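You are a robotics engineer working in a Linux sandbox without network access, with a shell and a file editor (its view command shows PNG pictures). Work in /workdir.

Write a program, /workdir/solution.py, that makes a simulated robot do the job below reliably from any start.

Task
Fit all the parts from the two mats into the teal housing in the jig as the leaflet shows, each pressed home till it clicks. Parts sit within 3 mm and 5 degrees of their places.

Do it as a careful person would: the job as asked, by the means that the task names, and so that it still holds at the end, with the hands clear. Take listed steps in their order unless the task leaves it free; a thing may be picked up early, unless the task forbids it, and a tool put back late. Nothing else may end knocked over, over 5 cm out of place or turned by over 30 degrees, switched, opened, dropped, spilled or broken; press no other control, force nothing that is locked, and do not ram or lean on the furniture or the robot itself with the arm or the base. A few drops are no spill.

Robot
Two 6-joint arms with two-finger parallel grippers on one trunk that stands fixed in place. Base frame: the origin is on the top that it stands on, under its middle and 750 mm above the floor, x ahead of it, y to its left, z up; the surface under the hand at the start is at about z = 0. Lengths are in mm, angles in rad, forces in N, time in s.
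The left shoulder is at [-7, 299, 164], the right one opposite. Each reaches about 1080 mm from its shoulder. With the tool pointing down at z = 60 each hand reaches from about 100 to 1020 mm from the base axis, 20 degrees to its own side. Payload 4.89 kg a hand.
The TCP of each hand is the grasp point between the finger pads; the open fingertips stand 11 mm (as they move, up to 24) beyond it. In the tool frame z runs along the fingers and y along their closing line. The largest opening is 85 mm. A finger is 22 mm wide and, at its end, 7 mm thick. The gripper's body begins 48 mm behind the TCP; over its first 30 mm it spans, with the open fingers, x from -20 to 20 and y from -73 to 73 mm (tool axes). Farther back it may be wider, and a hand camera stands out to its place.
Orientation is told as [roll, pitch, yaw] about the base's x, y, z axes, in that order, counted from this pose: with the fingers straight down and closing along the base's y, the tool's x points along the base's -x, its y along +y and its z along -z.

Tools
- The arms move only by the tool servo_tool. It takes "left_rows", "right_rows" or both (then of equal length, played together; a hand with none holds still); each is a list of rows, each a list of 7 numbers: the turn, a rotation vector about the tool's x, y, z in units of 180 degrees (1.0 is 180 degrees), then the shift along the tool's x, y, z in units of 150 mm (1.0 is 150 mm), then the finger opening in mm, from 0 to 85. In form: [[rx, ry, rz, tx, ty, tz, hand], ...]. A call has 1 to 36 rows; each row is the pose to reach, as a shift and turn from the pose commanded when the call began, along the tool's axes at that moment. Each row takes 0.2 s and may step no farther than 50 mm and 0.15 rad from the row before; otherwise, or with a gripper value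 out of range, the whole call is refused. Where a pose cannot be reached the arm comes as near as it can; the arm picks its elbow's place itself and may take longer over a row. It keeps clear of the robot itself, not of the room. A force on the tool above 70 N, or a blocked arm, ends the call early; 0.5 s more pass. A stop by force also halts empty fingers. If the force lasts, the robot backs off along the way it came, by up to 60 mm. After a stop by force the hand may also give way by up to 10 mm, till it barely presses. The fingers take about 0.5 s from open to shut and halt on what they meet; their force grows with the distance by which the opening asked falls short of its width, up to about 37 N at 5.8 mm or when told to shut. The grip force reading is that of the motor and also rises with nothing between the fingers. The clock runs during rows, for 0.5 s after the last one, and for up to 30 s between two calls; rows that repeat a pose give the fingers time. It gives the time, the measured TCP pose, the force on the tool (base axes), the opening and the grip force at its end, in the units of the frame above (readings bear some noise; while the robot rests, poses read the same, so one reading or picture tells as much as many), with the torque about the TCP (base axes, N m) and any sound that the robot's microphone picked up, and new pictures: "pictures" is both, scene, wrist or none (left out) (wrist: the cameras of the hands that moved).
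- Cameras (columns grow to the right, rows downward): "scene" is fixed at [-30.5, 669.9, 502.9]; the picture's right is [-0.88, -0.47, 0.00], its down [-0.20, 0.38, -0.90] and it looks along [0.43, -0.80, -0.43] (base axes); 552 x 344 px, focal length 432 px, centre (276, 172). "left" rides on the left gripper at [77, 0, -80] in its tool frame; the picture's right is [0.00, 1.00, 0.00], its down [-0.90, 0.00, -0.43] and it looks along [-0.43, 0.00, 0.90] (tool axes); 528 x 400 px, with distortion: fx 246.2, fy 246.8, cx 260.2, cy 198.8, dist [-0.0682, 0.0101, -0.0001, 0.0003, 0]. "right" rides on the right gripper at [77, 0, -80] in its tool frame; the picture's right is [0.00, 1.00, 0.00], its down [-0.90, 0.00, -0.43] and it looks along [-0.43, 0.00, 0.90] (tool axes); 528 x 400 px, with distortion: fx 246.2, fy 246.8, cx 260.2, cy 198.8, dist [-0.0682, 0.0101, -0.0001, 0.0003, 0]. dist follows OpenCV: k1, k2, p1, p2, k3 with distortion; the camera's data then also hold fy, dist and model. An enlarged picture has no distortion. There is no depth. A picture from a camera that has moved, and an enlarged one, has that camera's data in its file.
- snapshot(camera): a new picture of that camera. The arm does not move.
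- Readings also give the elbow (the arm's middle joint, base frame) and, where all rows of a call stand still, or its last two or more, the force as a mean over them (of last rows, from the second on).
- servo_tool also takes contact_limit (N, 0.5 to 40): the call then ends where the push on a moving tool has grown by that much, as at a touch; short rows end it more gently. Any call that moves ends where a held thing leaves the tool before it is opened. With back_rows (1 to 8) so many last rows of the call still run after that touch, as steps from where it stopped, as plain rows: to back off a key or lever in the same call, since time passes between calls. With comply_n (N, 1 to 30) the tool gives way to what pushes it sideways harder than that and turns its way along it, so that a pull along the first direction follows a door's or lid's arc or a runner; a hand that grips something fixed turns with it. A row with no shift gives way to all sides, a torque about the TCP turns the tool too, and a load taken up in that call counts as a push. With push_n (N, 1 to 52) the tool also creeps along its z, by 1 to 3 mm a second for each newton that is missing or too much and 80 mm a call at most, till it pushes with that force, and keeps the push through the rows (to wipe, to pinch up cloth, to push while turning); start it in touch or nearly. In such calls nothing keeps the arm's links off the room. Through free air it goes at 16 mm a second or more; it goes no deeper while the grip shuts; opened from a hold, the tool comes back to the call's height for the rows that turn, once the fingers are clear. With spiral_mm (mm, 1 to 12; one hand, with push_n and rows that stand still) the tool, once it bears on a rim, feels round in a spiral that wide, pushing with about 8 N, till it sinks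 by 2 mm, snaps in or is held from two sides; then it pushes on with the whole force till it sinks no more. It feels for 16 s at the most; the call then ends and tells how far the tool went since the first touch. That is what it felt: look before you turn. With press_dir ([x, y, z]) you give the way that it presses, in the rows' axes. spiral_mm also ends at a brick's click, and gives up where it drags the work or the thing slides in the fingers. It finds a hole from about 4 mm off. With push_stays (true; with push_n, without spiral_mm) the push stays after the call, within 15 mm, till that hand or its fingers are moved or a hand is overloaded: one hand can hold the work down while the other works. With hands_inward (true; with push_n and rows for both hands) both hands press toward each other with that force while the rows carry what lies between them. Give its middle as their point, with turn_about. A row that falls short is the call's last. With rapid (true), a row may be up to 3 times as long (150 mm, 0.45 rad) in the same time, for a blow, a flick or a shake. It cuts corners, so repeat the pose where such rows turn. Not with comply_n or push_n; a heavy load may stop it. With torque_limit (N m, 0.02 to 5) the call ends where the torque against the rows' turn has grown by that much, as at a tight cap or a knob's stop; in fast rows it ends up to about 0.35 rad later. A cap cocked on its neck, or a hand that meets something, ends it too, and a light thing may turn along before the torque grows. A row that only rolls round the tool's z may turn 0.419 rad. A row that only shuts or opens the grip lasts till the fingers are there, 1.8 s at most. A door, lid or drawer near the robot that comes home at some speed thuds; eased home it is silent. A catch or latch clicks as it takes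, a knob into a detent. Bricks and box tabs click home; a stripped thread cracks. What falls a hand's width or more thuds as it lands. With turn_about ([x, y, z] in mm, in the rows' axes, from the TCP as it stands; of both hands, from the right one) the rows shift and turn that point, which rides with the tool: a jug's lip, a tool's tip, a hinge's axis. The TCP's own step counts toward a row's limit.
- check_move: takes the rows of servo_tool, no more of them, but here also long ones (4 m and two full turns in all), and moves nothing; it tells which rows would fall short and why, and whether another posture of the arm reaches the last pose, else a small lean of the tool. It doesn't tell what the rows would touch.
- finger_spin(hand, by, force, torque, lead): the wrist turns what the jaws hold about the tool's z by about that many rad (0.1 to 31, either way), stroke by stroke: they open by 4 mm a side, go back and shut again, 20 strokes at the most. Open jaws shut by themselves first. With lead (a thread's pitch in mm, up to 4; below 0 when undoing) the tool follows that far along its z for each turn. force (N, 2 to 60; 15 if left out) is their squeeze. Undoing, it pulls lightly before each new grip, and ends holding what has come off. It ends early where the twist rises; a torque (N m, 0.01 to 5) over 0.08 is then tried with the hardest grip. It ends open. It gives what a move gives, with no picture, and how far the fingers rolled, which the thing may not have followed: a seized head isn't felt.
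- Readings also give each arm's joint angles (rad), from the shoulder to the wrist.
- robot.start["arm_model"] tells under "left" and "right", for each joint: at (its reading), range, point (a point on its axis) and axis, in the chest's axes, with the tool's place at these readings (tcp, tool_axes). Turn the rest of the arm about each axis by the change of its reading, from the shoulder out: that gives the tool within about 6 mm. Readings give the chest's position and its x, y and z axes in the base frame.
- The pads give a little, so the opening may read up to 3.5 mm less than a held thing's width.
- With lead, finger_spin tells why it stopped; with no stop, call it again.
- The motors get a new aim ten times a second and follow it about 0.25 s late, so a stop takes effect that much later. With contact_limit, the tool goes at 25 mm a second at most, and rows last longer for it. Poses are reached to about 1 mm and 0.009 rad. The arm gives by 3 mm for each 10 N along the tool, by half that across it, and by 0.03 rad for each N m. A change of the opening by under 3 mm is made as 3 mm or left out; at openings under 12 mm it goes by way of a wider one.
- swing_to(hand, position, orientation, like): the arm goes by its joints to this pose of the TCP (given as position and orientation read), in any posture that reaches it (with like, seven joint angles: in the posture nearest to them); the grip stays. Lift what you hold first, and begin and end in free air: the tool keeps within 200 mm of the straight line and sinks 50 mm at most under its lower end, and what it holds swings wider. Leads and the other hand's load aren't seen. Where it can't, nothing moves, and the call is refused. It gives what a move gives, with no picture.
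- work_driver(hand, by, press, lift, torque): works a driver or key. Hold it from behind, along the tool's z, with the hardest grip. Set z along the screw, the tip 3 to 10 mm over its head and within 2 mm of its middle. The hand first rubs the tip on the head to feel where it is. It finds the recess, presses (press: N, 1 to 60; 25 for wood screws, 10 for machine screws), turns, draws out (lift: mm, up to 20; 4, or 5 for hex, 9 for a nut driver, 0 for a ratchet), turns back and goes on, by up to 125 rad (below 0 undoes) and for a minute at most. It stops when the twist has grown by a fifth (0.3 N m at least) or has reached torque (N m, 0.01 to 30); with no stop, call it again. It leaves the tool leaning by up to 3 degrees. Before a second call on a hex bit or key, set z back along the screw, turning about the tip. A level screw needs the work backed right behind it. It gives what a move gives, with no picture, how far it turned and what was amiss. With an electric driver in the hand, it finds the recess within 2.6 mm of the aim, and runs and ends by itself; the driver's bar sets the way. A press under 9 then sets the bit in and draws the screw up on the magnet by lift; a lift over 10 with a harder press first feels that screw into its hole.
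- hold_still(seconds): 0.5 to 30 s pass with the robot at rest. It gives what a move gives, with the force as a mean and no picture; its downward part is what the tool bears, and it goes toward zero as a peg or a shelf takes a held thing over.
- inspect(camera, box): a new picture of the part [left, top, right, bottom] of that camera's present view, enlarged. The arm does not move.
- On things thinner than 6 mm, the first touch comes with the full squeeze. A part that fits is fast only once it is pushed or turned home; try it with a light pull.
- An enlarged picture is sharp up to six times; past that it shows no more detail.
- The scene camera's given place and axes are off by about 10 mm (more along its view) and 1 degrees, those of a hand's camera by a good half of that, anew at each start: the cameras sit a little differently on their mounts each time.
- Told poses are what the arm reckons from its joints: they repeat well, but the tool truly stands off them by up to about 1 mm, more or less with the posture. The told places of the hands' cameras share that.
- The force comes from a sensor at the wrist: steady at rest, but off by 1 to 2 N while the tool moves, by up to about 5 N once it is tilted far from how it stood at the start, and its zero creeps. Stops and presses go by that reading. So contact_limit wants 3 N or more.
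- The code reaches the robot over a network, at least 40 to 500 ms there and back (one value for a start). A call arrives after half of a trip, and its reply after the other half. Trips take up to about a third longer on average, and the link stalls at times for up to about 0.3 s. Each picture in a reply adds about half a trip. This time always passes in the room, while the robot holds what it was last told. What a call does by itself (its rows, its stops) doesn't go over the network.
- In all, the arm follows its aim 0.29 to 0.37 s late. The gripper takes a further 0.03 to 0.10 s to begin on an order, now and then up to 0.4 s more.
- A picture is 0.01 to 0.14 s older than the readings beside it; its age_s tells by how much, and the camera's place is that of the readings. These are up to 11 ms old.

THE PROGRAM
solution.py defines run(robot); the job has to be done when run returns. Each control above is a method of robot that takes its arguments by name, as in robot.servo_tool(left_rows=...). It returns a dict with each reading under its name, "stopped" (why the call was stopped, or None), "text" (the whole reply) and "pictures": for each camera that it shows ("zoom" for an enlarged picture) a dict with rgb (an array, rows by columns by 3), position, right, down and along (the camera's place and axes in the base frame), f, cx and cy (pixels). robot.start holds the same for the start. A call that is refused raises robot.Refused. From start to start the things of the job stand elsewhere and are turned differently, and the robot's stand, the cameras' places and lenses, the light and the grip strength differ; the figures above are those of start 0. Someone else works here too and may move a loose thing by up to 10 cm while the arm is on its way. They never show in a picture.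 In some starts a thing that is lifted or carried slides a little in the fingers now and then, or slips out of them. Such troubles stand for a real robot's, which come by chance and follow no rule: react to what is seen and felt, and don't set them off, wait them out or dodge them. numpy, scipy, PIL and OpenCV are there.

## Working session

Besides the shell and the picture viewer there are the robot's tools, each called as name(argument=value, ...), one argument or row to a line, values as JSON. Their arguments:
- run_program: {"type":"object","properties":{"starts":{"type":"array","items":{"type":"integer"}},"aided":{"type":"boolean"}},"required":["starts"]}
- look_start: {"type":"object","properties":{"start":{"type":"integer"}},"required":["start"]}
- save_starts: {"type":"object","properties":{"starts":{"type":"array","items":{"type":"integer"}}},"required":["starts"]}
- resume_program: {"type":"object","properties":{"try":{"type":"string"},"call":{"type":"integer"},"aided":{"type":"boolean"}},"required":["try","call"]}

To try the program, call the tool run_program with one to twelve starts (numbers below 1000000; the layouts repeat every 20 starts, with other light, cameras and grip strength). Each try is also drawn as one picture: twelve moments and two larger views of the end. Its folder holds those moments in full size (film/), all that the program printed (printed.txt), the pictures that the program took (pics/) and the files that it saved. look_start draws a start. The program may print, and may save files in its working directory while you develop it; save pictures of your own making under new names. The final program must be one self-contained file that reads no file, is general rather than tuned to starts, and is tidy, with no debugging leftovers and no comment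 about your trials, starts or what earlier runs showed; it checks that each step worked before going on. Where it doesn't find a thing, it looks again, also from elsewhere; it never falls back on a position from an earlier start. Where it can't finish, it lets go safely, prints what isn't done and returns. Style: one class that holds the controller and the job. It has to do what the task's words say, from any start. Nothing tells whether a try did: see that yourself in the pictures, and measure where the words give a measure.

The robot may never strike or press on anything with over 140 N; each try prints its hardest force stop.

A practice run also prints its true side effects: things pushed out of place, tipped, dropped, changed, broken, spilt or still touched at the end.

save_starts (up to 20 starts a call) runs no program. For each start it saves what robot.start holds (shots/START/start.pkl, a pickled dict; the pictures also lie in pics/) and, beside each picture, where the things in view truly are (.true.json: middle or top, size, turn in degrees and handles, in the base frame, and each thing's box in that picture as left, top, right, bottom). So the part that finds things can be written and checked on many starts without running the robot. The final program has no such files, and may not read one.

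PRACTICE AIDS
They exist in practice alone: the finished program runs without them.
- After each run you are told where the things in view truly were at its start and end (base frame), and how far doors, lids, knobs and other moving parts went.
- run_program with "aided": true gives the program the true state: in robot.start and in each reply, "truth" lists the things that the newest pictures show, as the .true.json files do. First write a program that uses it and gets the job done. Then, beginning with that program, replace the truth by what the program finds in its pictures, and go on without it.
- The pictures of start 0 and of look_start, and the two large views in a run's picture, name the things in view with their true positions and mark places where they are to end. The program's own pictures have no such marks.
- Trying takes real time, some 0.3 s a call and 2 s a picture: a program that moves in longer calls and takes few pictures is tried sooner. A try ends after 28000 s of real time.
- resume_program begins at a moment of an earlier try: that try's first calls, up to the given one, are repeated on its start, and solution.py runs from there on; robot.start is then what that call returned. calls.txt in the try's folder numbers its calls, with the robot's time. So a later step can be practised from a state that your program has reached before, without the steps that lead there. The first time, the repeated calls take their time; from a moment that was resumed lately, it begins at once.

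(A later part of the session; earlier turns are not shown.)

View /workdir/dev/a.png

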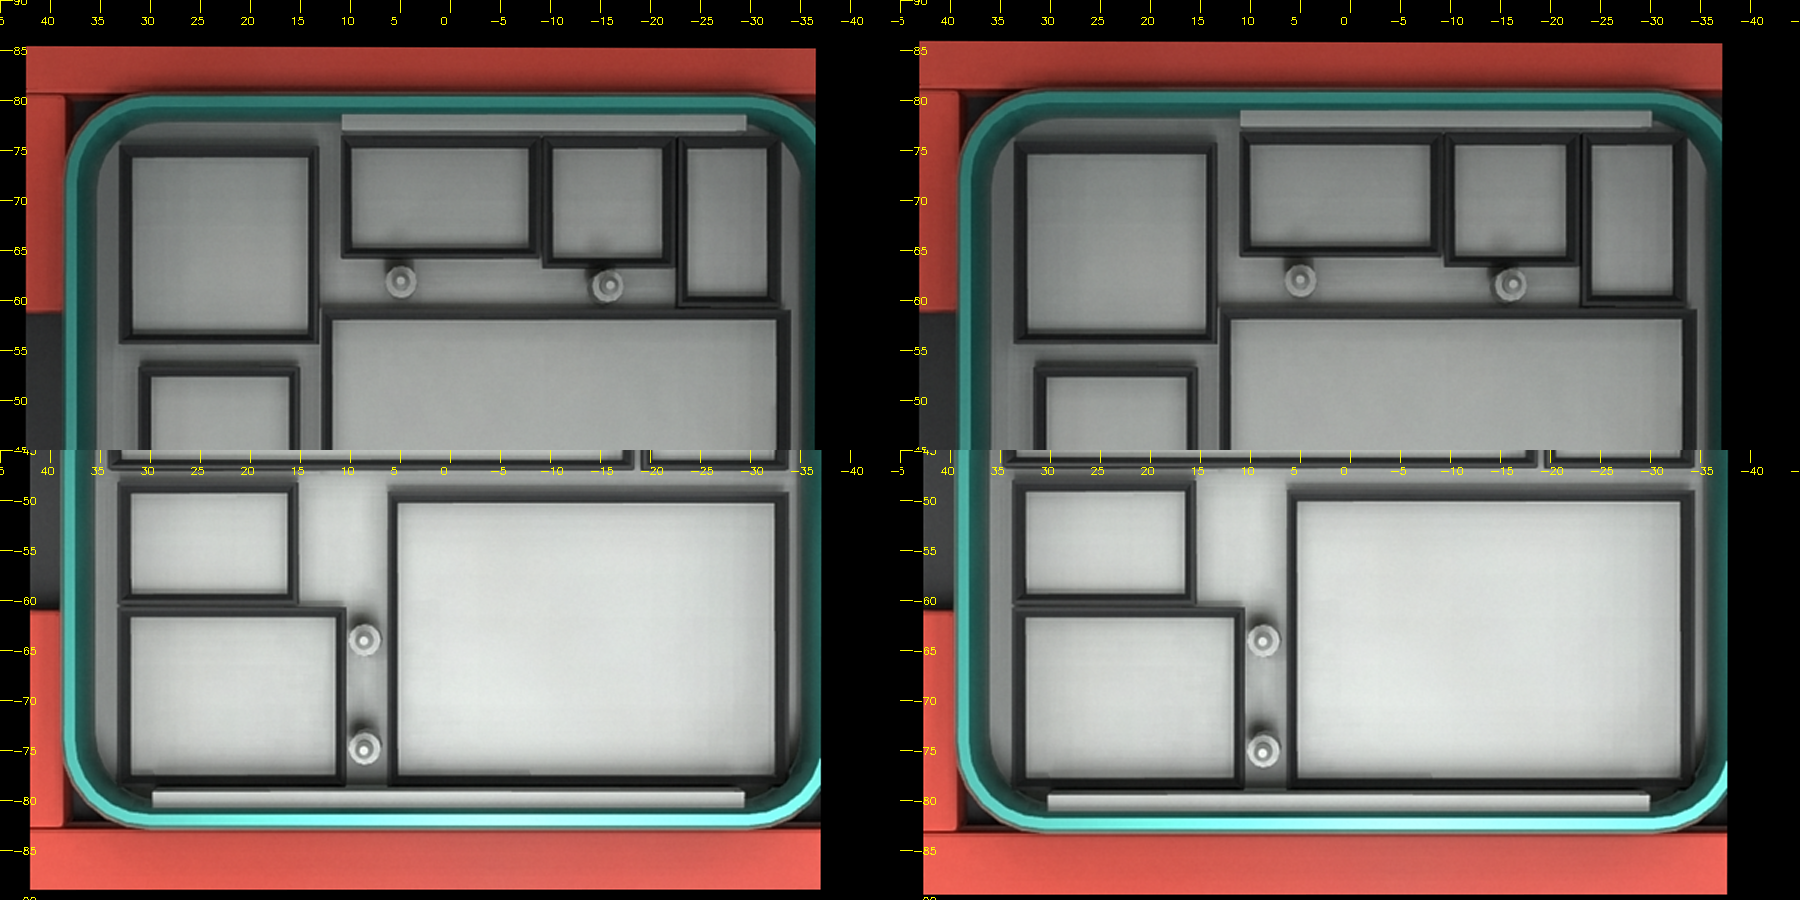

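```bash
cd /workdir; cat > dev/lib.py <<'E'
import numpy as np, cv2, pickle, json
from scipy.spatial.transform import Rotation as Rot
np.set_printoptions(precision=2,suppress=True,linewidth=150)
R0=np.diag([-1.,1.,-1.])
def RPY(r=0,p=0,y=0): return Rot.from_euler('xyz',[r,p,y]).as_matrix()@R0
def tip(op): return float(np.interp(op,[0,12,20,30,40,55,70,85],[23.6,24.1,23.9,23.4,22.3,19.7,16,10.6]))
class B:
    def __init__(s,robot):
        s.r=robot; s.last=robot.start; s.n=0
        if 'left_position' not in s.last: s.last=robot.hold_still(seconds=.5)
        s.op={h:min(85.,s.last[h+'_opening']) for h in('left','right')}
    def pose(s,h): return np.array(s.last[h+'_position'],float),RPY(*s.last[h+'_orientation'])
    def rows(s,h,p,R,op,step=40,astep=.13):
        p0,Rr=s.pose(h)
        d=Rr.T@(np.array(p,float)-p0); rv=Rot.from_matrix(Rr.T@R).as_rotvec() if R is not None else np.zeros(3)
        n=int(max(1,np.ceil(np.linalg.norm(d)/step),np.ceil(np.linalg.norm(rv)/astep)))
        return [[*(rv*k/n/np.pi),*(d*k/n/150),op] for k in range(1,n+1)]
    def go(s,h,p,R=None,op=None,step=40,hold=0,**kw):
        if op is None: op=s.op[h]
        rows=s.rows(h,p,R,op,step); rows+= [rows[-1]]*hold
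        rows=[[float(v) for v in r] for r in rows]
        s.last=s.r.servo_tool(**{h+'_rows':rows},**kw)
        s.op[h]=op
        return s.last
    def rel(s,h,d,**kw): return s.go(h,s.pose(h)[0]+d,**kw)
    def settle(s,h,p,R,n=4,v=False,**kw):
        for i in range(n):
            s.go(h,p,R,hold=2,**kw)
            e=s.pose(h)[0]-p; a=Rot.from_matrix(s.pose(h)[1]@R.T).as_rotvec()
            if v: print('   settle',e,a*1000)
            if np.abs(e).max()<.11 and np.abs(a).max()<.003: break
    def show(s,h,tag=''):
        l=s.last
        extra={k:v for k,v in l.items() if not k.startswith(('left','right','chest')) and k not in('text','clock','stopped','pictures','truth')}
        print(tag,l['clock'],l[h+'_position'],l[h+'_orientation'],'F',l[h+'_contact_force'],'op',l[h+'_opening'],l[h+'_gripper_force'],'stop',l['stopped'],extra)
    def save(s,pic,name,h=None,truth=None):
        d=dict(pic)
        if h: d['tool']=s.pose(h); d['op']=s.last[h+'_opening']
        d['truth']=truth
        pickle.dump(d,open(name+'.pkl','wb'))
        cv2.imwrite(name+'.png',pic['rgb'][...,::-1])
    def snap(s,h,name):
        r=s.r.snapshot(camera=h); s.save(r['pictures'][h],name,h if h!='scene' else None,r.get('truth')); return r
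    def zoom(s,h,box,name):
        r=s.r.inspect(camera=h,box=[int(b) for b in box]); s.save(r['pictures']['zoom'],name,h if h!='scene' else None,r.get('truth')); return r
    def zat(s,h,P,name,w=44):
        p,R=s.pose(h); q=R.T@(np.array(P)-p)-[77,0,-80]
        z=q@[-.43,0,.903]; u=260+246*q[1]/z; v=199+246*(q@[-.903,0,-.43])/z
        return s.zoom(h,[u-w,v-w*.757,u+w,v+w*.757],name)
E
cat dev/lib.py > solution.py; cat >> solution.py <<'E'
def run(robot):
    b=B(robot); h='left'
    H=np.array([307,-70.])
    def truth(r,n):
        print('    truth',[t for t in r.get('truth',[]) if t['name'].startswith(n)])
    def do(name,src,h_,w,dst,yaw,g,ztip,pyaw,poff):
        R=RPY(0,0,yaw-.017); top=11+h_
        b.go(h,[*src,80],R,op=w+10)
        b.settle(h,np.array([*src,top+4+tip(w)]),R,v=True)
        b.zat(h,[*src,top],name[:4]+'_0')
        b.settle(h,np.array([*src,top-g+tip(w)]),R,v=True)
        b.rel(h,0,op=max(w-6,0),hold=5); b.show(h,'grip')
        b.zat(h,[*src,top],name[:4]+'_1')
        b.rel(h,[0,0,40]); R=RPY(0,0,yaw); D=H+dst
        b.go(h,[*D,70],R)
        b.settle(h,np.array([*D,22+h_-g+tip(w)]),R,v=True)
        truth(b.zat(h,[*D,20],name[:4]+'_2'),name)
        b.go(h,[*D,ztip+tip(w)],step=1,contact_limit=5,hold=2); b.show(h,'down')
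        truth(b.zat(h,[*D,18],name[:4]+'_3'),name)
        b.rel(h,0,op=w+3,hold=4); b.show(h,'open')
        b.rel(h,[0,0,15],step=5)
        truth(b.zat(h,[*D,18],name[:4]+'_4'),name)
        b.go(h,[*(D+poff),50],RPY(0,0,pyaw),op=0,hold=2)
        b.go(h,[*(D+poff),30],step=1,contact_limit=3); b.show(h,'touch')
        for k in range(8):
            b.rel(h,[0,0,-1.],hold=1); b.show(h,'  push')
            if 'click' in b.last['text']: print(b.last['text']); break
        b.go(h,[*(D+poff),70],op=30)
        truth(b.zat(h,[*D,18],name[:4]+'_5'),name)
    b.go(h,[380,100,200],RPY(0,0,-np.pi/2))
    do('wide',[360.6,141.3],6,14,np.array([46,24]),-np.pi/2,3,14.5,-np.pi/2,np.array([0,0]))
    do('main c',[360.4,87.3],7,18,np.array([67,24]),-np.pi/2,2,20.6,-np.pi/2,np.array([2,0]))
E
```

```text
(no output)
```

run_program(
  starts=[0],
  aided=true,
)

```text
start 0: the program ran to its end; ended at 95 s after 73 calls; force stops 0; side effects: none; picture: runs/005_start0/film.png
truly, at the start (base frame, mm): main camera middle [362.0, 87.0, 15.0], turned -91.0 degrees; wide-angle camera middle [362.0, 141.0, 14.0], turned -91.0 degrees; earpiece speaker middle [363.0, 193.0, 14.0], turned -91.0 degrees; selfie camera middle [363.0, 241.0, 14.0], turned -91.0 degrees; headphone socket middle [285.0, 244.0, 14.0], turned -91.0 degrees; mainboard middle [388.0, -229.0, 13.0], turned -88.0 degrees; battery pack middle [274.0, 98.0, 14.0], turned -91.0 degrees; side key module middle [304.0, -264.0, 13.0], turned -88.0 degrees; aerial module middle [306.0, -312.0, 13.0], turned -88.0 degrees; buzzer motor middle [178.0, 145.0, 13.0], turned -91.0 degrees; loudspeaker middle [178.0, 89.0, 14.0], turned -91.0 degrees; charging board middle [198.0, -237.0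, 14.0], turned -88.0 degrees; card reader middle [391.0, -296.0, 12.0], turned -88.0 degrees; shield can middle [393.0, -350.0, 12.0], turned -88.0 degrees; charging coil middle [285.0, 182.0, 12.0], turned -91.0 degrees; link board middle [292.0, -217.0, 12.0], turned -88.0 degrees
truly, at the end (base frame, mm): main camera middle [375.0, -46.0, 17.0], turned -88.0 degrees; wide-angle camera middle [354.0, -46.0, 15.0], turned -90.0 degrees; earpiece speaker middle [363.0, 193.0, 14.0], turned -91.0 degrees; selfie camera middle [363.0, 241.0, 14.0], turned -91.0 degrees; headphone socket middle [285.0, 244.0, 14.0], turned -91.0 degrees; mainboard middle [388.0, -229.0, 13.0], turned -88.0 degrees; battery pack middle [274.0, 98.0, 14.0], turned -91.0 degrees; side key module middle [304.0, -264.0, 13.0], turned -88.0 degrees; aerial module middle [306.0, -312.0, 13.0], turned -88.0 degrees; buzzer motor middle [178.0, 145.0, 13.0], turned -91.0 degrees; loudspeaker middle [178.0, 89.0, 14.0], turned -91.0 degrees; charging board middle [198.0, -237.0, 14.0], turned -88.0 degrees; card reader middle [391.0, -296.0, 12.0], turned -88.0 degrees; shield can middle [393.0, -350.0, 12.0], turned -88.0 degrees; charging coil middle [285.0, 182.0, 12.0], turned -91.0 degrees; link board middle [292.0, -217.0, 12.0], turned -88.0 degrees
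-1.    0.4  -0.05] [-0.02 -1.   -0.2 ]
   settle [ 0.3  -0.1  -0.05] [-0.02 -1.   -0.2 ]
   settle [ 0.3  -0.1  -0.05] [-0.02 -1.   -0.2 ]
   settle [ 0.3  -0.1  -0.05] [-0.02 -1.   -0.2 ]
grip 64.8 [360.7, 87.2, 39.8] [0.001, 0.0, -1.588] F [-0.3, 0.1, 0.3] op 18.0 37.1 stop None {}
   settle [0.6  0.3  0.05] [ 2.   -5.   -0.21]
   settle [-0.3   0.1  -0.05] [-4.    2.   -0.21]
   settle [-0.3   0.1  -0.15] [-4.    2.   -0.21]
   settle [ 0.5   0.2  -0.05] [ 9.   -2.   -0.21]
    truth [{'name': 'main camera', 'centre': [375.0, -45.0, 27.0], 'size': [18.0, 18.0, 7.0], 'yaw': -90.0, 'tilt': 3, 'foot_top_z': [23.0, 31.0]}]
down 75.9 [373.9, -46.1, 45.1] [0.002, 0.009, -1.571] F [-0.6, 0.2, 0.0] op 18.0 37.0 stop None {}
    truth [{'name': 'main camera', 'centre': [374.0, -45.0, 21.0], 'size': [18.0, 18.0, 7.0], 'yaw': -90.0, 'tilt': 3, 'foot_top_z': [17.0, 25.0]}]
open 78.0 [373.9, -46.1, 45.1] [0.002, 0.009, -1.571] F [-0.7, 0.3, 0.0] op 20.8 0.0 stop None {}
    truth [{'name': 'main camera', 'centre': [375.0, -46.0, 17.0], 'size': [18.0, 18.0, 7.0], 'yaw': -88.0, 'tilt': 0, 'foot_top_z': [13.0, 20.0]}]
touch 83.7 [376.1, -46.3, 43.8] [-0.002, -0.003, -1.571] F [-0.6, -0.3, 1.2] op 0.0 27.1 stop stopped in row 9 (left hand): the force on the tool changed by as much as was asked; the commanded pose now lies on the row's line, as far along as the tool got {'stopped in row 9 (left hand)': "the force on the tool changed by as much as was asked; the commanded pose now lies on the row's line, as far along as the tool got"}
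  push 84.8 [376.1, -46.3, 43.7] [-0.002, -0.003, -1.571] F [-1.0, 0.0, 3.1] op 0.0 26.5 stop None {}
  push 86.0 [376.2, -46.4, 43.6] [-0.002, -0.003, -1.571] F [-1.5, 0.3, 5.7] op 0.0 27.3 stop None {}
  push 87.2 [376.3, -46.5, 43.5] [-0.002, -0.003, -1.571] F [-2.0, 0.9, 8.4] op 0.0 27.4 stop None {}
  push 88.3 [376.2, -46.5, 43.4] [0.0, -0.005, -1.571] F [-1.6, -0.4, 10.5] op 0.0 27.1 stop None {}
  push 89.5 [376.2, -46.5, 43.4] [0.0, -0.005, -1.573] F [-2.2, 0.1, 12.6] op 0.0 26.5 stop None {}
  push 90.7 [376.2, -46.5, 43.3] [0.0, -0.005, -1.573] F [-2.9, 0.2, 15.2] op 0.0 27.2 stop None {}
  push 91.8 [376.2, -46.5, 43.3] [0.0, -0.005, -1.573] F [-2.8, 0.3, 14.8] op 0.0 26.9 stop None {}
  push 93.0 [376.1, -46.7, 43.1] [0.0, -0.005, -1.573] F [-3.0, 0.7, 17.6] op 0.0 26.9 stop None {}
    truth [{'name': 'main camera', 'centre': [375.0, -46.0, 17.0], 'size': [18.0, 18.0, 7.0], 'yaw': -88.0, 'tilt': 0, 'foot_top_z': [13.0, 20.0]}]
```

```bash
cd /workdir; cat > dev/mont.py <<'E'
import sys,cv2,numpy as np
run=sys.argv[1]; cols=int(sys.argv[2]); names=sys.argv[3:]
ims=[]
for n in names:
    im=cv2.imread(f'{run}/{n}.png')
    im=np.zeros((399,528,3),np.uint8) if im is None else cv2.resize(im,(528,399))[::-1,::-1].copy()
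    cv2.putText(im,n,(4,16),0,.55,(0,255,255),1); ims.append(im)
while len(ims)%cols: ims.append(ims[0]*0)
cv2.imwrite('/workdir/dev/a.png',np.vstack([np.hstack(ims[i:i+cols]) for i in range(0,len(ims),cols)]))
E
cd runs/005_start0; cut -c1-210 printed.txt | head -75; python3 ../../dev/mont.py . 3 wide_{0,1,2,3,4,5} main_{0,1,2,3,4,5}
```

```text
   settle [0.3  0.1  0.25] [-1.95  3.04 -2.21]
   settle [ 0.2  -0.1  -0.95] [ 1.95 -3.04 -2.21]
   settle [0.3  0.2  0.65] [-1.95  3.04 -2.21]
   settle [-0.9  -0.5   0.35] [ 1.95 -4.03  6.79]
   settle [ 0.6   0.1  -0.55] [ 5.16  8.91 -2.18]
   settle [ 0.1   1.   -0.45] [ 1.93 -4.04 -2.21]
   settle [-0.1  -0.5   0.45] [-3.95  3.07 -2.21]
   settle [-0.2  -0.6   0.35] [ 0.93 -5.01  5.79]
grip 18.4 [360.4, 140.7, 38.4] [0.005, 0.001, -1.582] F [-0.5, 0.2, -0.2] op 13.9 32.6 stop None {}
   settle [0.4  0.4  0.55] [ 2.   -5.   -0.21]
   settle [-0.5   0.2   0.55] [-4.    2.   -0.21]
   settle [ 0.3  -0.7  -0.65] [-4.    2.   -0.21]
   settle [-0.4   0.    0.45] [ 9.   -2.   -0.21]
    truth [{'name': 'wide-angle camera', 'centre': [353.0, -45.0, 26.0], 'size': [14.0, 14.0, 6.0], 'yaw': -90.0, 'tilt': 2, 'foot_top_z': [23.0, 30.0]}]
down 30.6 [353.4, -45.9, 39.1] [0.002, 0.009, -1.571] F [-0.6, -0.7, 3.0] op 13.9 32.6 stop None {}
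    truth [{'name': 'wide-angle camera', 'centre': [354.0, -45.0, 16.0], 'size': [14.0, 14.0, 6.0], 'yaw': -90.0, 'tilt': 2, 'foot_top_z': [12.0, 20.0]}]
open 32.8 [353.4, -45.9, 38.1] [0.002, 0.009, -1.571] F [-0.6, -0.3, 0.5] op 16.8 0.0 stop None {}
    truth [{'name': 'wide-angle camera', 'centre': [354.0, -45.0, 16.0], 'size': [14.0, 14.0, 6.0], 'yaw': -90.0, 'tilt': 0, 'foot_top_z': [13.0, 19.0]}]
touch 38.5 [353.0, -45.4, 42.9] [-0.002, -0.004, -1.571] F [-0.3, -0.2, 1.5] op 0.0 26.5 stop stopped in row 9 (left hand): the force on the tool changed by as much as was asked; the commanded pose now lies on 
  push 39.7 [353.0, -45.5, 42.8] [-0.002, -0.004, -1.571] F [-0.2, 0.1, 3.1] op 0.0 26.7 stop None {}
  push 40.9 [353.1, -45.6, 42.6] [-0.002, -0.004, -1.571] F [-0.9, 0.6, 5.6] op 0.0 26.9 stop None {}
  push 42.0 [353.3, -45.8, 42.5] [-0.002, -0.004, -1.571] F [-0.8, 0.6, 8.4] op 0.0 27.2 stop None {}
  push 43.2 [353.3, -45.9, 41.4] [-0.002, -0.004, -1.571] F [-1.2, 1.1, 9.3] op 0.0 26.9 stop None {'heard': 'snap'}
  push 44.4 [353.3, -45.9, 41.3] [0.0, -0.005, -1.571] F [0.1, -0.8, 10.4] op 0.0 26.6 stop None {}
  push 45.5 [353.5, -46.0, 41.2] [-0.002, -0.004, -1.571] F [-1.7, 2.1, 14.4] op 0.0 27.5 stop None {}
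  push 46.7 [353.5, -46.0, 41.2] [0.0, -0.005, -1.571] F [-1.7, 0.0, 15.3] op 0.0 27.2 stop None {}
  push 47.8 [353.5, -46.0, 41.2] [0.0, -0.005, -1.571] F [-1.8, 0.0, 15.6] op 0.0 26.6 stop None {}
    truth [{'name': 'wide-angle camera', 'centre': [354.0, -46.0, 15.0], 'size': [14.0, 14.0, 6.0], 'yaw': -90.0, 'tilt': 0, 'foot_top_z': [12.0, 18.0]}]
   settle [-0.1   0.7  -0.45] [-0.03 -2.   -0.2 ]
   settle [ 0.2  -0.1   0.65] [-0.03 -2.   -0.2 ]
   settle [ 0.3  -0.3  -0.55] [-0.03 -2.   -0.2 ]
   settle [ 0.5  -0.2   0.45] [ 3.19 10.95 -0.19]
   settle [-1.    0.4  -0.05] [-0.02 -1.   -0.2 ]
   settle [ 0.3  -0.1  -0.05] [-0.02 -1.   -0.2 ]
   settle [ 0.3  -0.1  -0.05] [-0.02 -1.   -0.2 ]
   settle [ 0.3  -0.1  -0.05] [-0.02 -1.   -0.2 ]
grip 64.8 [360.7, 87.2, 39.8] [0.001, 0.0, -1.588] F [-0.3, 0.1, 0.3] op 18.0 37.1 stop None {}
   settle [0.6  0.3  0.05] [ 2.   -5.   -0.21]
   settle [-0.3   0.1  -0.05] [-4.    2.   -0.21]
   settle [-0.3   0.1  -0.15] [-4.    2.   -0.21]
   settle [ 0.5   0.2  -0.05] [ 9.   -2.   -0.21]
    truth [{'name': 'main camera', 'centre': [375.0, -45.0, 27.0], 'size': [18.0, 18.0, 7.0], 'yaw': -90.0, 'tilt': 3, 'foot_top_z': [23.0, 31.0]}]
down 75.9 [373.9, -46.1, 45.1] [0.002, 0.009, -1.571] F [-0.6, 0.2, 0.0] op 18.0 37.0 stop None {}
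    truth [{'name': 'main camera', 'centre': [374.0, -45.0, 21.0], 'size': [18.0, 18.0, 7.0], 'yaw': -90.0, 'tilt': 3, 'foot_top_z': [17.0, 25.0]}]
open 78.0 [373.9, -46.1, 45.1] [0.002, 0.009, -1.571] F [-0.7, 0.3, 0.0] op 20.8 0.0 stop None {}
    truth [{'name': 'main camera', 'centre': [375.0, -46.0, 17.0], 'size': [18.0, 18.0, 7.0], 'yaw': -88.0, 'tilt': 0, 'foot_top_z': [13.0, 20.0]}]
touch 83.7 [376.1, -46.3, 43.8] [-0.002, -0.003, -1.571] F [-0.6, -0.3, 1.2] op 0.0 27.1 stop stopped in row 9 (left hand): the force on the tool changed by as much as was asked; the commanded pose now lies on 
  push 84.8 [376.1, -46.3, 43.7] [-0.002, -0.003, -1.571] F [-1.0, 0.0, 3.1] op 0.0 26.5 stop None {}
  push 86.0 [376.2, -46.4, 43.6] [-0.002, -0.003, -1.571] F [-1.5, 0.3, 5.7] op 0.0 27.3 stop None {}
  push 87.2 [376.3, -46.5, 43.5] [-0.002, -0.003, -1.571] F [-2.0, 0.9, 8.4] op 0.0 27.4 stop None {}
  push 88.3 [376.2, -46.5, 43.4] [0.0, -0.005, -1.571] F [-1.6, -0.4, 10.5] op 0.0 27.1 stop None {}
  push 89.5 [376.2, -46.5, 43.4] [0.0, -0.005, -1.573] F [-2.2, 0.1, 12.6] op 0.0 26.5 stop None {}
  push 90.7 [376.2, -46.5, 43.3] [0.0, -0.005, -1.573] F [-2.9, 0.2, 15.2] op 0.0 27.2 stop None {}
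  push 91.8 [376.2, -46.5, 43.3] [0.0, -0.005, -1.573] F [-2.8, 0.3, 14.8] op 0.0 26.9 stop None {}
  push 93.0 [376.1, -46.7, 43.1] [0.0, -0.005, -1.573] F [-3.0, 0.7, 17.6] op 0.0 26.9 stop None {}
    truth [{'name': 'main camera', 'centre': [375.0, -46.0, 17.0], 'size': [18.0, 18.0, 7.0], 'yaw': -88.0, 'tilt': 0, 'foot_top_z': [13.0, 20.0]}]
```

View /workdir/dev/a.png

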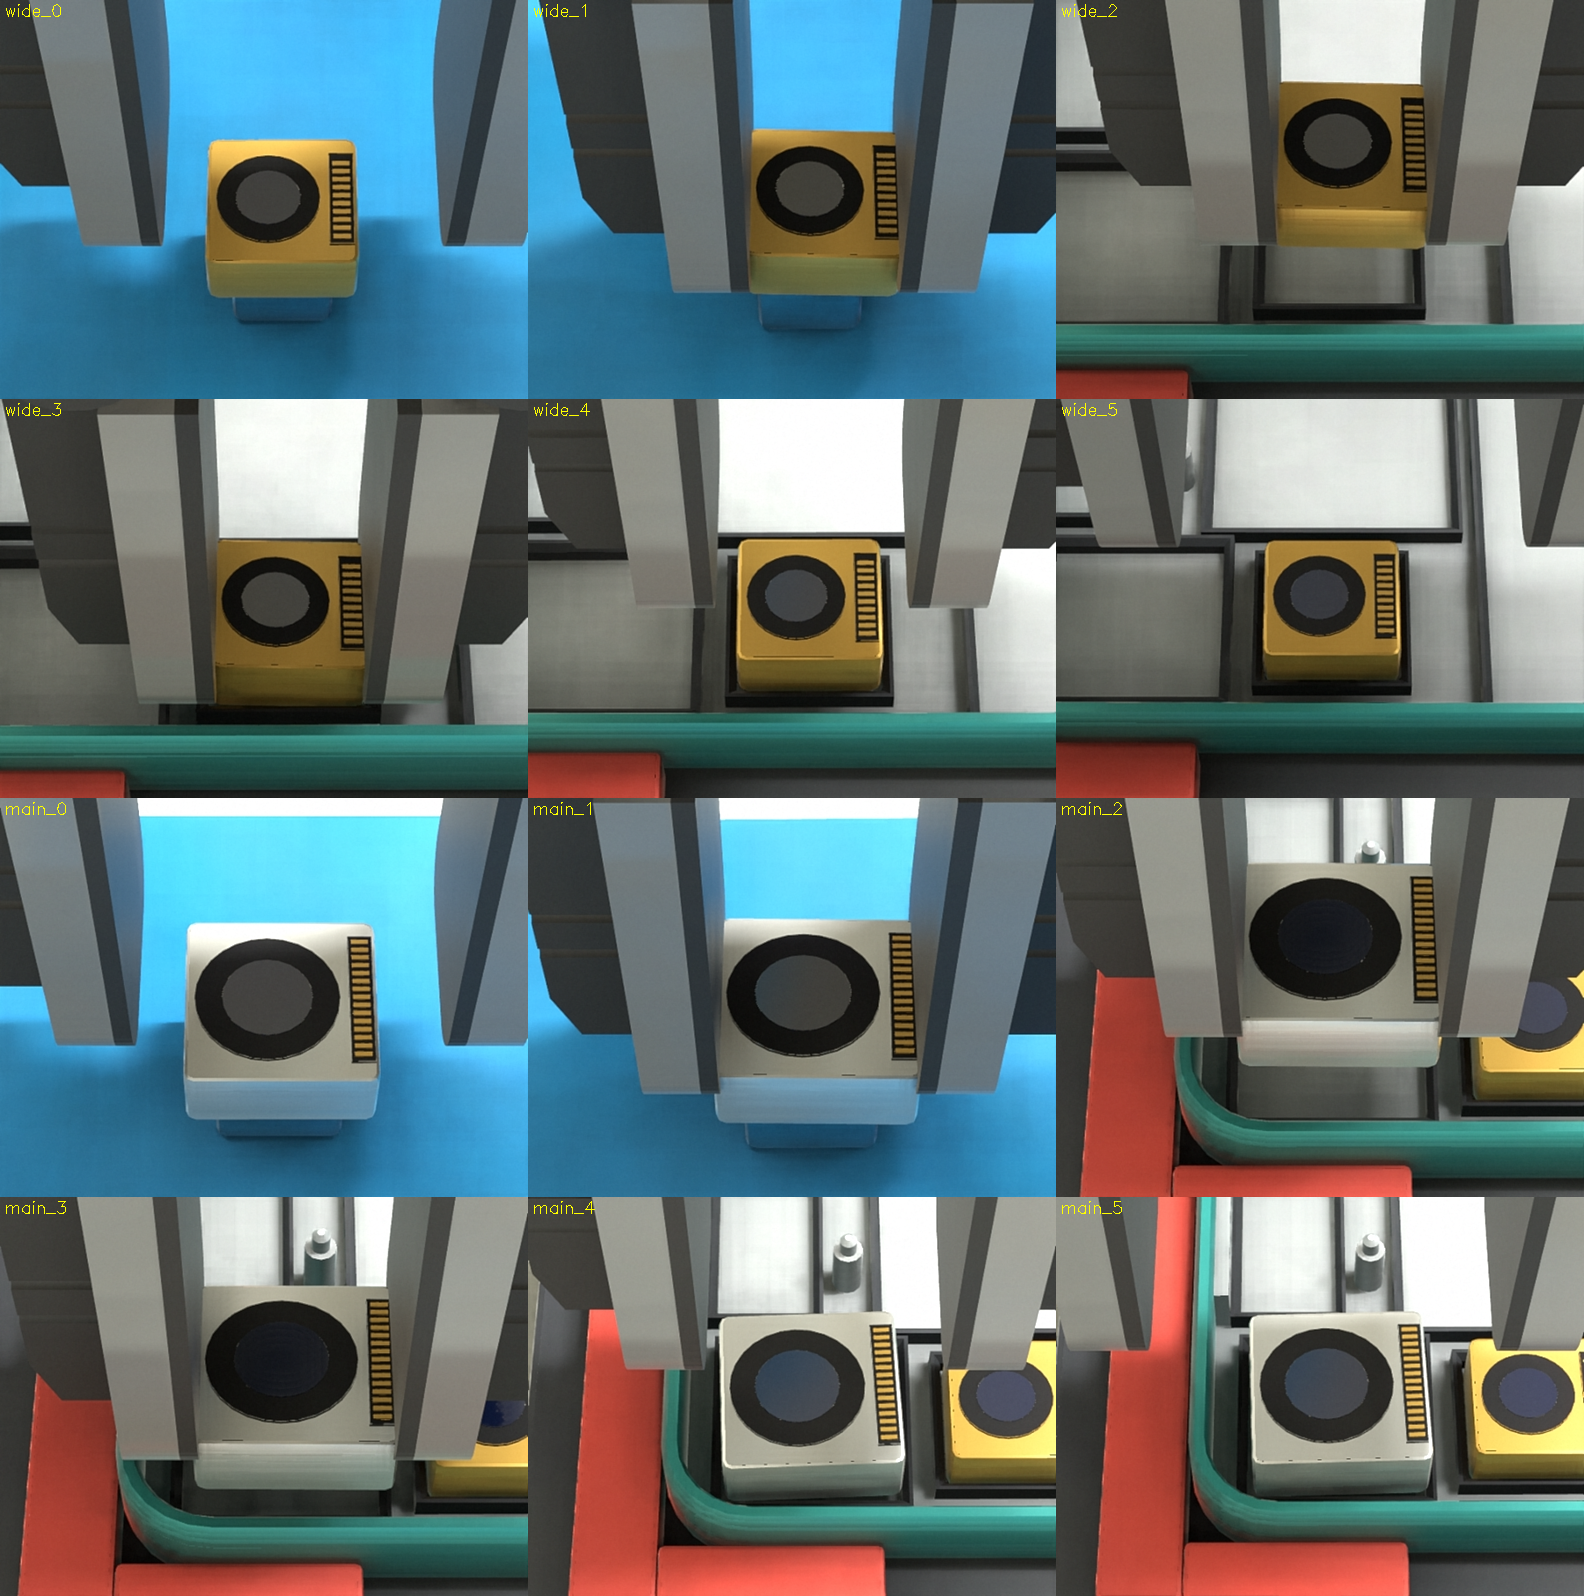

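```bash
cd /workdir; cat dev/lib.py > solution.py; cat >> solution.py <<'E'
def run(robot):
    b=B(robot); h='left'
    b.go(h,[330,-50,90],RPY(),op=20,hold=2)
    p0,Rr=b.pose(h); c=np.zeros(6)
    def mv(d,tag='',rows=None,**kw):
        d=np.array(d,float); c[:]+=d
        row=[*(R0.T@d[3:]/1000/np.pi),*(R0.T@d[:3]/150),20]
        l=robot.servo_tool(left_rows=[[float(v) for v in row]],**kw); b.last=l
        p,R=b.pose(h); e=np.r_[p-p0,Rot.from_matrix(R@Rr.T).as_rotvec()*1000]
        print(tag,l['clock'],'cmd',c,'err',e-c,l['left_joint angles'])
    for ax in (0,1,2,5):
        print('axis',ax); s=np.eye(6)[ax]*(.25 if ax<3 else 2.5)
        for k in range(7): mv(s)
        for k in range(10): mv(-s)
        for k in range(3): mv(s)
    print('hold'); 
    for k in range(3): mv(np.zeros(6))
    print('big')
    for k in range(3):
        mv([0,0,10,0,0,0]); mv([0,0,-10,0,0,0])
    for k in range(3):
        mv([3,3,3,0,0,0]); mv([-3,-3,-3,0,0,0])
E
```

```text
(no output)
```

run_program(
  starts=[0],
)

```text
start 0: the program ran to its end; ended at 94 s after 96 calls; force stops 0; side effects: none; picture: runs/006_start0/film.png
truly, at the start (base frame, mm): main camera middle [362.0, 87.0, 15.0], turned -91.0 degrees; wide-angle camera middle [362.0, 141.0, 14.0], turned -91.0 degrees; earpiece speaker middle [363.0, 193.0, 14.0], turned -91.0 degrees; selfie camera middle [363.0, 241.0, 14.0], turned -91.0 degrees; headphone socket middle [285.0, 244.0, 14.0], turned -91.0 degrees; mainboard middle [388.0, -229.0, 13.0], turned -88.0 degrees; battery pack middle [274.0, 98.0, 14.0], turned -91.0 degrees; side key module middle [304.0, -264.0, 13.0], turned -88.0 degrees; aerial module middle [306.0, -312.0, 13.0], turned -88.0 degrees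; buzzer motor middle [178.0, 145.0, 13.0], turned -91.0 degrees; loudspeaker middle [178.0, 89.0, 14.0], turned -91.0 degrees; charging board middle [198.0, -237.0, 14.0], turned -88.0 degrees; card reader middle [391.0, -296.0, 12.0], turned -88.0 degrees; shield can middle [393.0, -350.0, 12.0], turned -88.0 degrees; charging coil middle [285.0, 182.0, 12.0], turned -91.0 degrees; link board middle [292.0, -217.0, 12.0], turned -88.0 degrees
truly, at the end (base frame, mm): main camera middle [362.0, 87.0, 15.0], turned -91.0 degrees; wide-angle camera middle [362.0, 141.0, 14.0], turned -91.0 degrees; earpiece speaker middle [363.0, 193.0, 14.0], turned -91.0 degrees; selfie camera middle [363.0, 241.0, 14.0], turned -91.0 degrees; headphone socket middle [285.0, 244.0, 14.0], turned -91.0 degrees; mainboard middle [388.0, -229.0, 13.0], turned -88.0 degrees; battery pack middle [274.0, 98.0, 14.0], turned -91.0 degrees; side key module middle [304.0, -264.0, 13.0], turned -88.0 degrees; aerial module middle [306.0, -312.0, 13.0], turned -88.0 degrees; buzzer motor middle [178.0, 145.0, 13.0], turned -91.0 degrees; loudspeaker middle [178.0, 89.0, 14.0], turned -91.0 degrees; charging board middle [198.0, -237.0, 14.0], turned -88.0 degrees; card reader middle [391.0, -296.0, 12.0], turned -88.0 degrees; shield can middle [393.0, -350.0, 12.0], turned -88.0 degrees; charging coil middle [285.0, 182.0, 12.0], turned -91.0 degrees; link board middle [292.0, -217.0, 12.0], turned -88.0 degrees
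0, 1.955, 2.231, 1.569, 0.801]
 74.6 cmd [ 0.   0.   0.   0.   0.  -2.5] err [-0.1  0.  -0.2  0.  -1.   3.5] [0.799, 0.278, 0.0, 1.955, 2.231, 1.569, 0.801]
 75.5 cmd [ 0.  0.  0.  0.  0. -5.] err [-0.1  0.  -0.2  0.  -1.   6. ] [0.799, 0.278, 0.0, 1.955, 2.231, 1.569, 0.801]
 76.5 cmd [ 0.   0.   0.   0.   0.  -7.5] err [-0.1  0.  -0.2 -0.  -0.  -0.5] [0.799, 0.278, 0.0, 1.955, 2.231, 1.569, 0.792]
 77.5 cmd [ 0.  0.  0.  0.  0. -5.] err [-0.1  0.  -0.2 -0.  -0.  -3. ] [0.799, 0.278, 0.0, 1.955, 2.231, 1.569, 0.792]
 78.4 cmd [ 0.   0.   0.   0.   0.  -2.5] err [-0.1  0.  -0.3 -0.  -0.   3.5] [0.799, 0.278, 0.0, 1.955, 2.231, 1.569, 0.801]
 79.4 cmd [0. 0. 0. 0. 0. 0.] err [-0.1  0.  -0.3 -0.  -0.   1. ] [0.799, 0.278, 0.0, 1.955, 2.231, 1.569, 0.801]
hold
 80.4 cmd [0. 0. 0. 0. 0. 0.] err [-0.1  0.  -0.3 -0.  -0.   1. ] [0.799, 0.278, 0.0, 1.955, 2.231, 1.569, 0.801]
 81.3 cmd [0. 0. 0. 0. 0. 0.] err [-0.1  0.  -0.3 -0.  -0.   1. ] [0.799, 0.278, 0.0, 1.955, 2.231, 1.569, 0.801]
 82.3 cmd [0. 0. 0. 0. 0. 0.] err [-0.1  0.  -0.2 -0.  -0.   1. ] [0.799, 0.278, 0.0, 1.955, 2.231, 1.569, 0.801]
big
 83.2 cmd [ 0.  0. 10.  0.  0.  0.] err [-0.3  0.3 -0.2 -0.  -0.   1. ] [0.799, 0.262, 0.0, 1.944, 2.204, 1.569, 0.801]
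 84.2 cmd [0. 0. 0. 0. 0. 0.] err [ 0.  -0.1  0.3 -0.  -0.   1. ] [0.799, 0.278, 0.0, 1.953, 2.229, 1.569, 0.801]
 85.2 cmd [ 0.  0. 10.  0.  0.  0.] err [-0.2  0.2  0.3 -0.  -0.   1. ] [0.799, 0.262, 0.0, 1.943, 2.203, 1.569, 0.801]
 86.1 cmd [0. 0. 0. 0. 0. 0.] err [ 0.  -0.1  0.2 -0.  -0.   1. ] [0.799, 0.278, 0.0, 1.953, 2.229, 1.569, 0.801]
 87.1 cmd [ 0.  0. 10.  0.  0.  0.] err [-0.4  0.  -0.2 -0.  -0.   1. ] [0.799, 0.262, 0.0, 1.944, 2.204, 1.569, 0.801]
 88.0 cmd [0. 0. 0. 0. 0. 0.] err [-0.1  0.2 -0.2 -0.  -0.   1. ] [0.799, 0.278, 0.0, 1.953, 2.231, 1.569, 0.801]
 89.0 cmd [3. 3. 3. 0. 0. 0.] err [ 0.   0.   0.4 -0.  -0.   1. ] [0.791, 0.271, 0.0, 1.955, 2.224, 1.569, 0.792]
 90.0 cmd [0. 0. 0. 0. 0. 0.] err [-0.6  0.2 -0.3  2.   0.   1. ] [0.801, 0.278, 0.0, 1.955, 2.231, 1.571, 0.801]
 90.9 cmd [3. 3. 3. 0. 0. 0.] err [-0.2  0.1  0.2 -0.  -0.   1. ] [0.791, 0.271, 0.0, 1.955, 2.224, 1.569, 0.792]
 91.9 cmd [0. 0. 0. 0. 0. 0.] err [ 0.2  0.5 -0.5 -0.  -0.   1. ] [0.799, 0.278, 0.0, 1.955, 2.231, 1.569, 0.799]
 92.9 cmd [3. 3. 3. 0. 0. 0.] err [-0.5 -0.2 -0.2 -0.  -0.   1. ] [0.792, 0.271, 0.0, 1.955, 2.224, 1.569, 0.794]
 93.8 cmd [0. 0. 0. 0. 0. 0.] err [-0.2  0.1  0.3 -0.  -0.   1. ] [0.799, 0.278, 0.0, 1.953, 2.229, 1.571, 0.801]
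```

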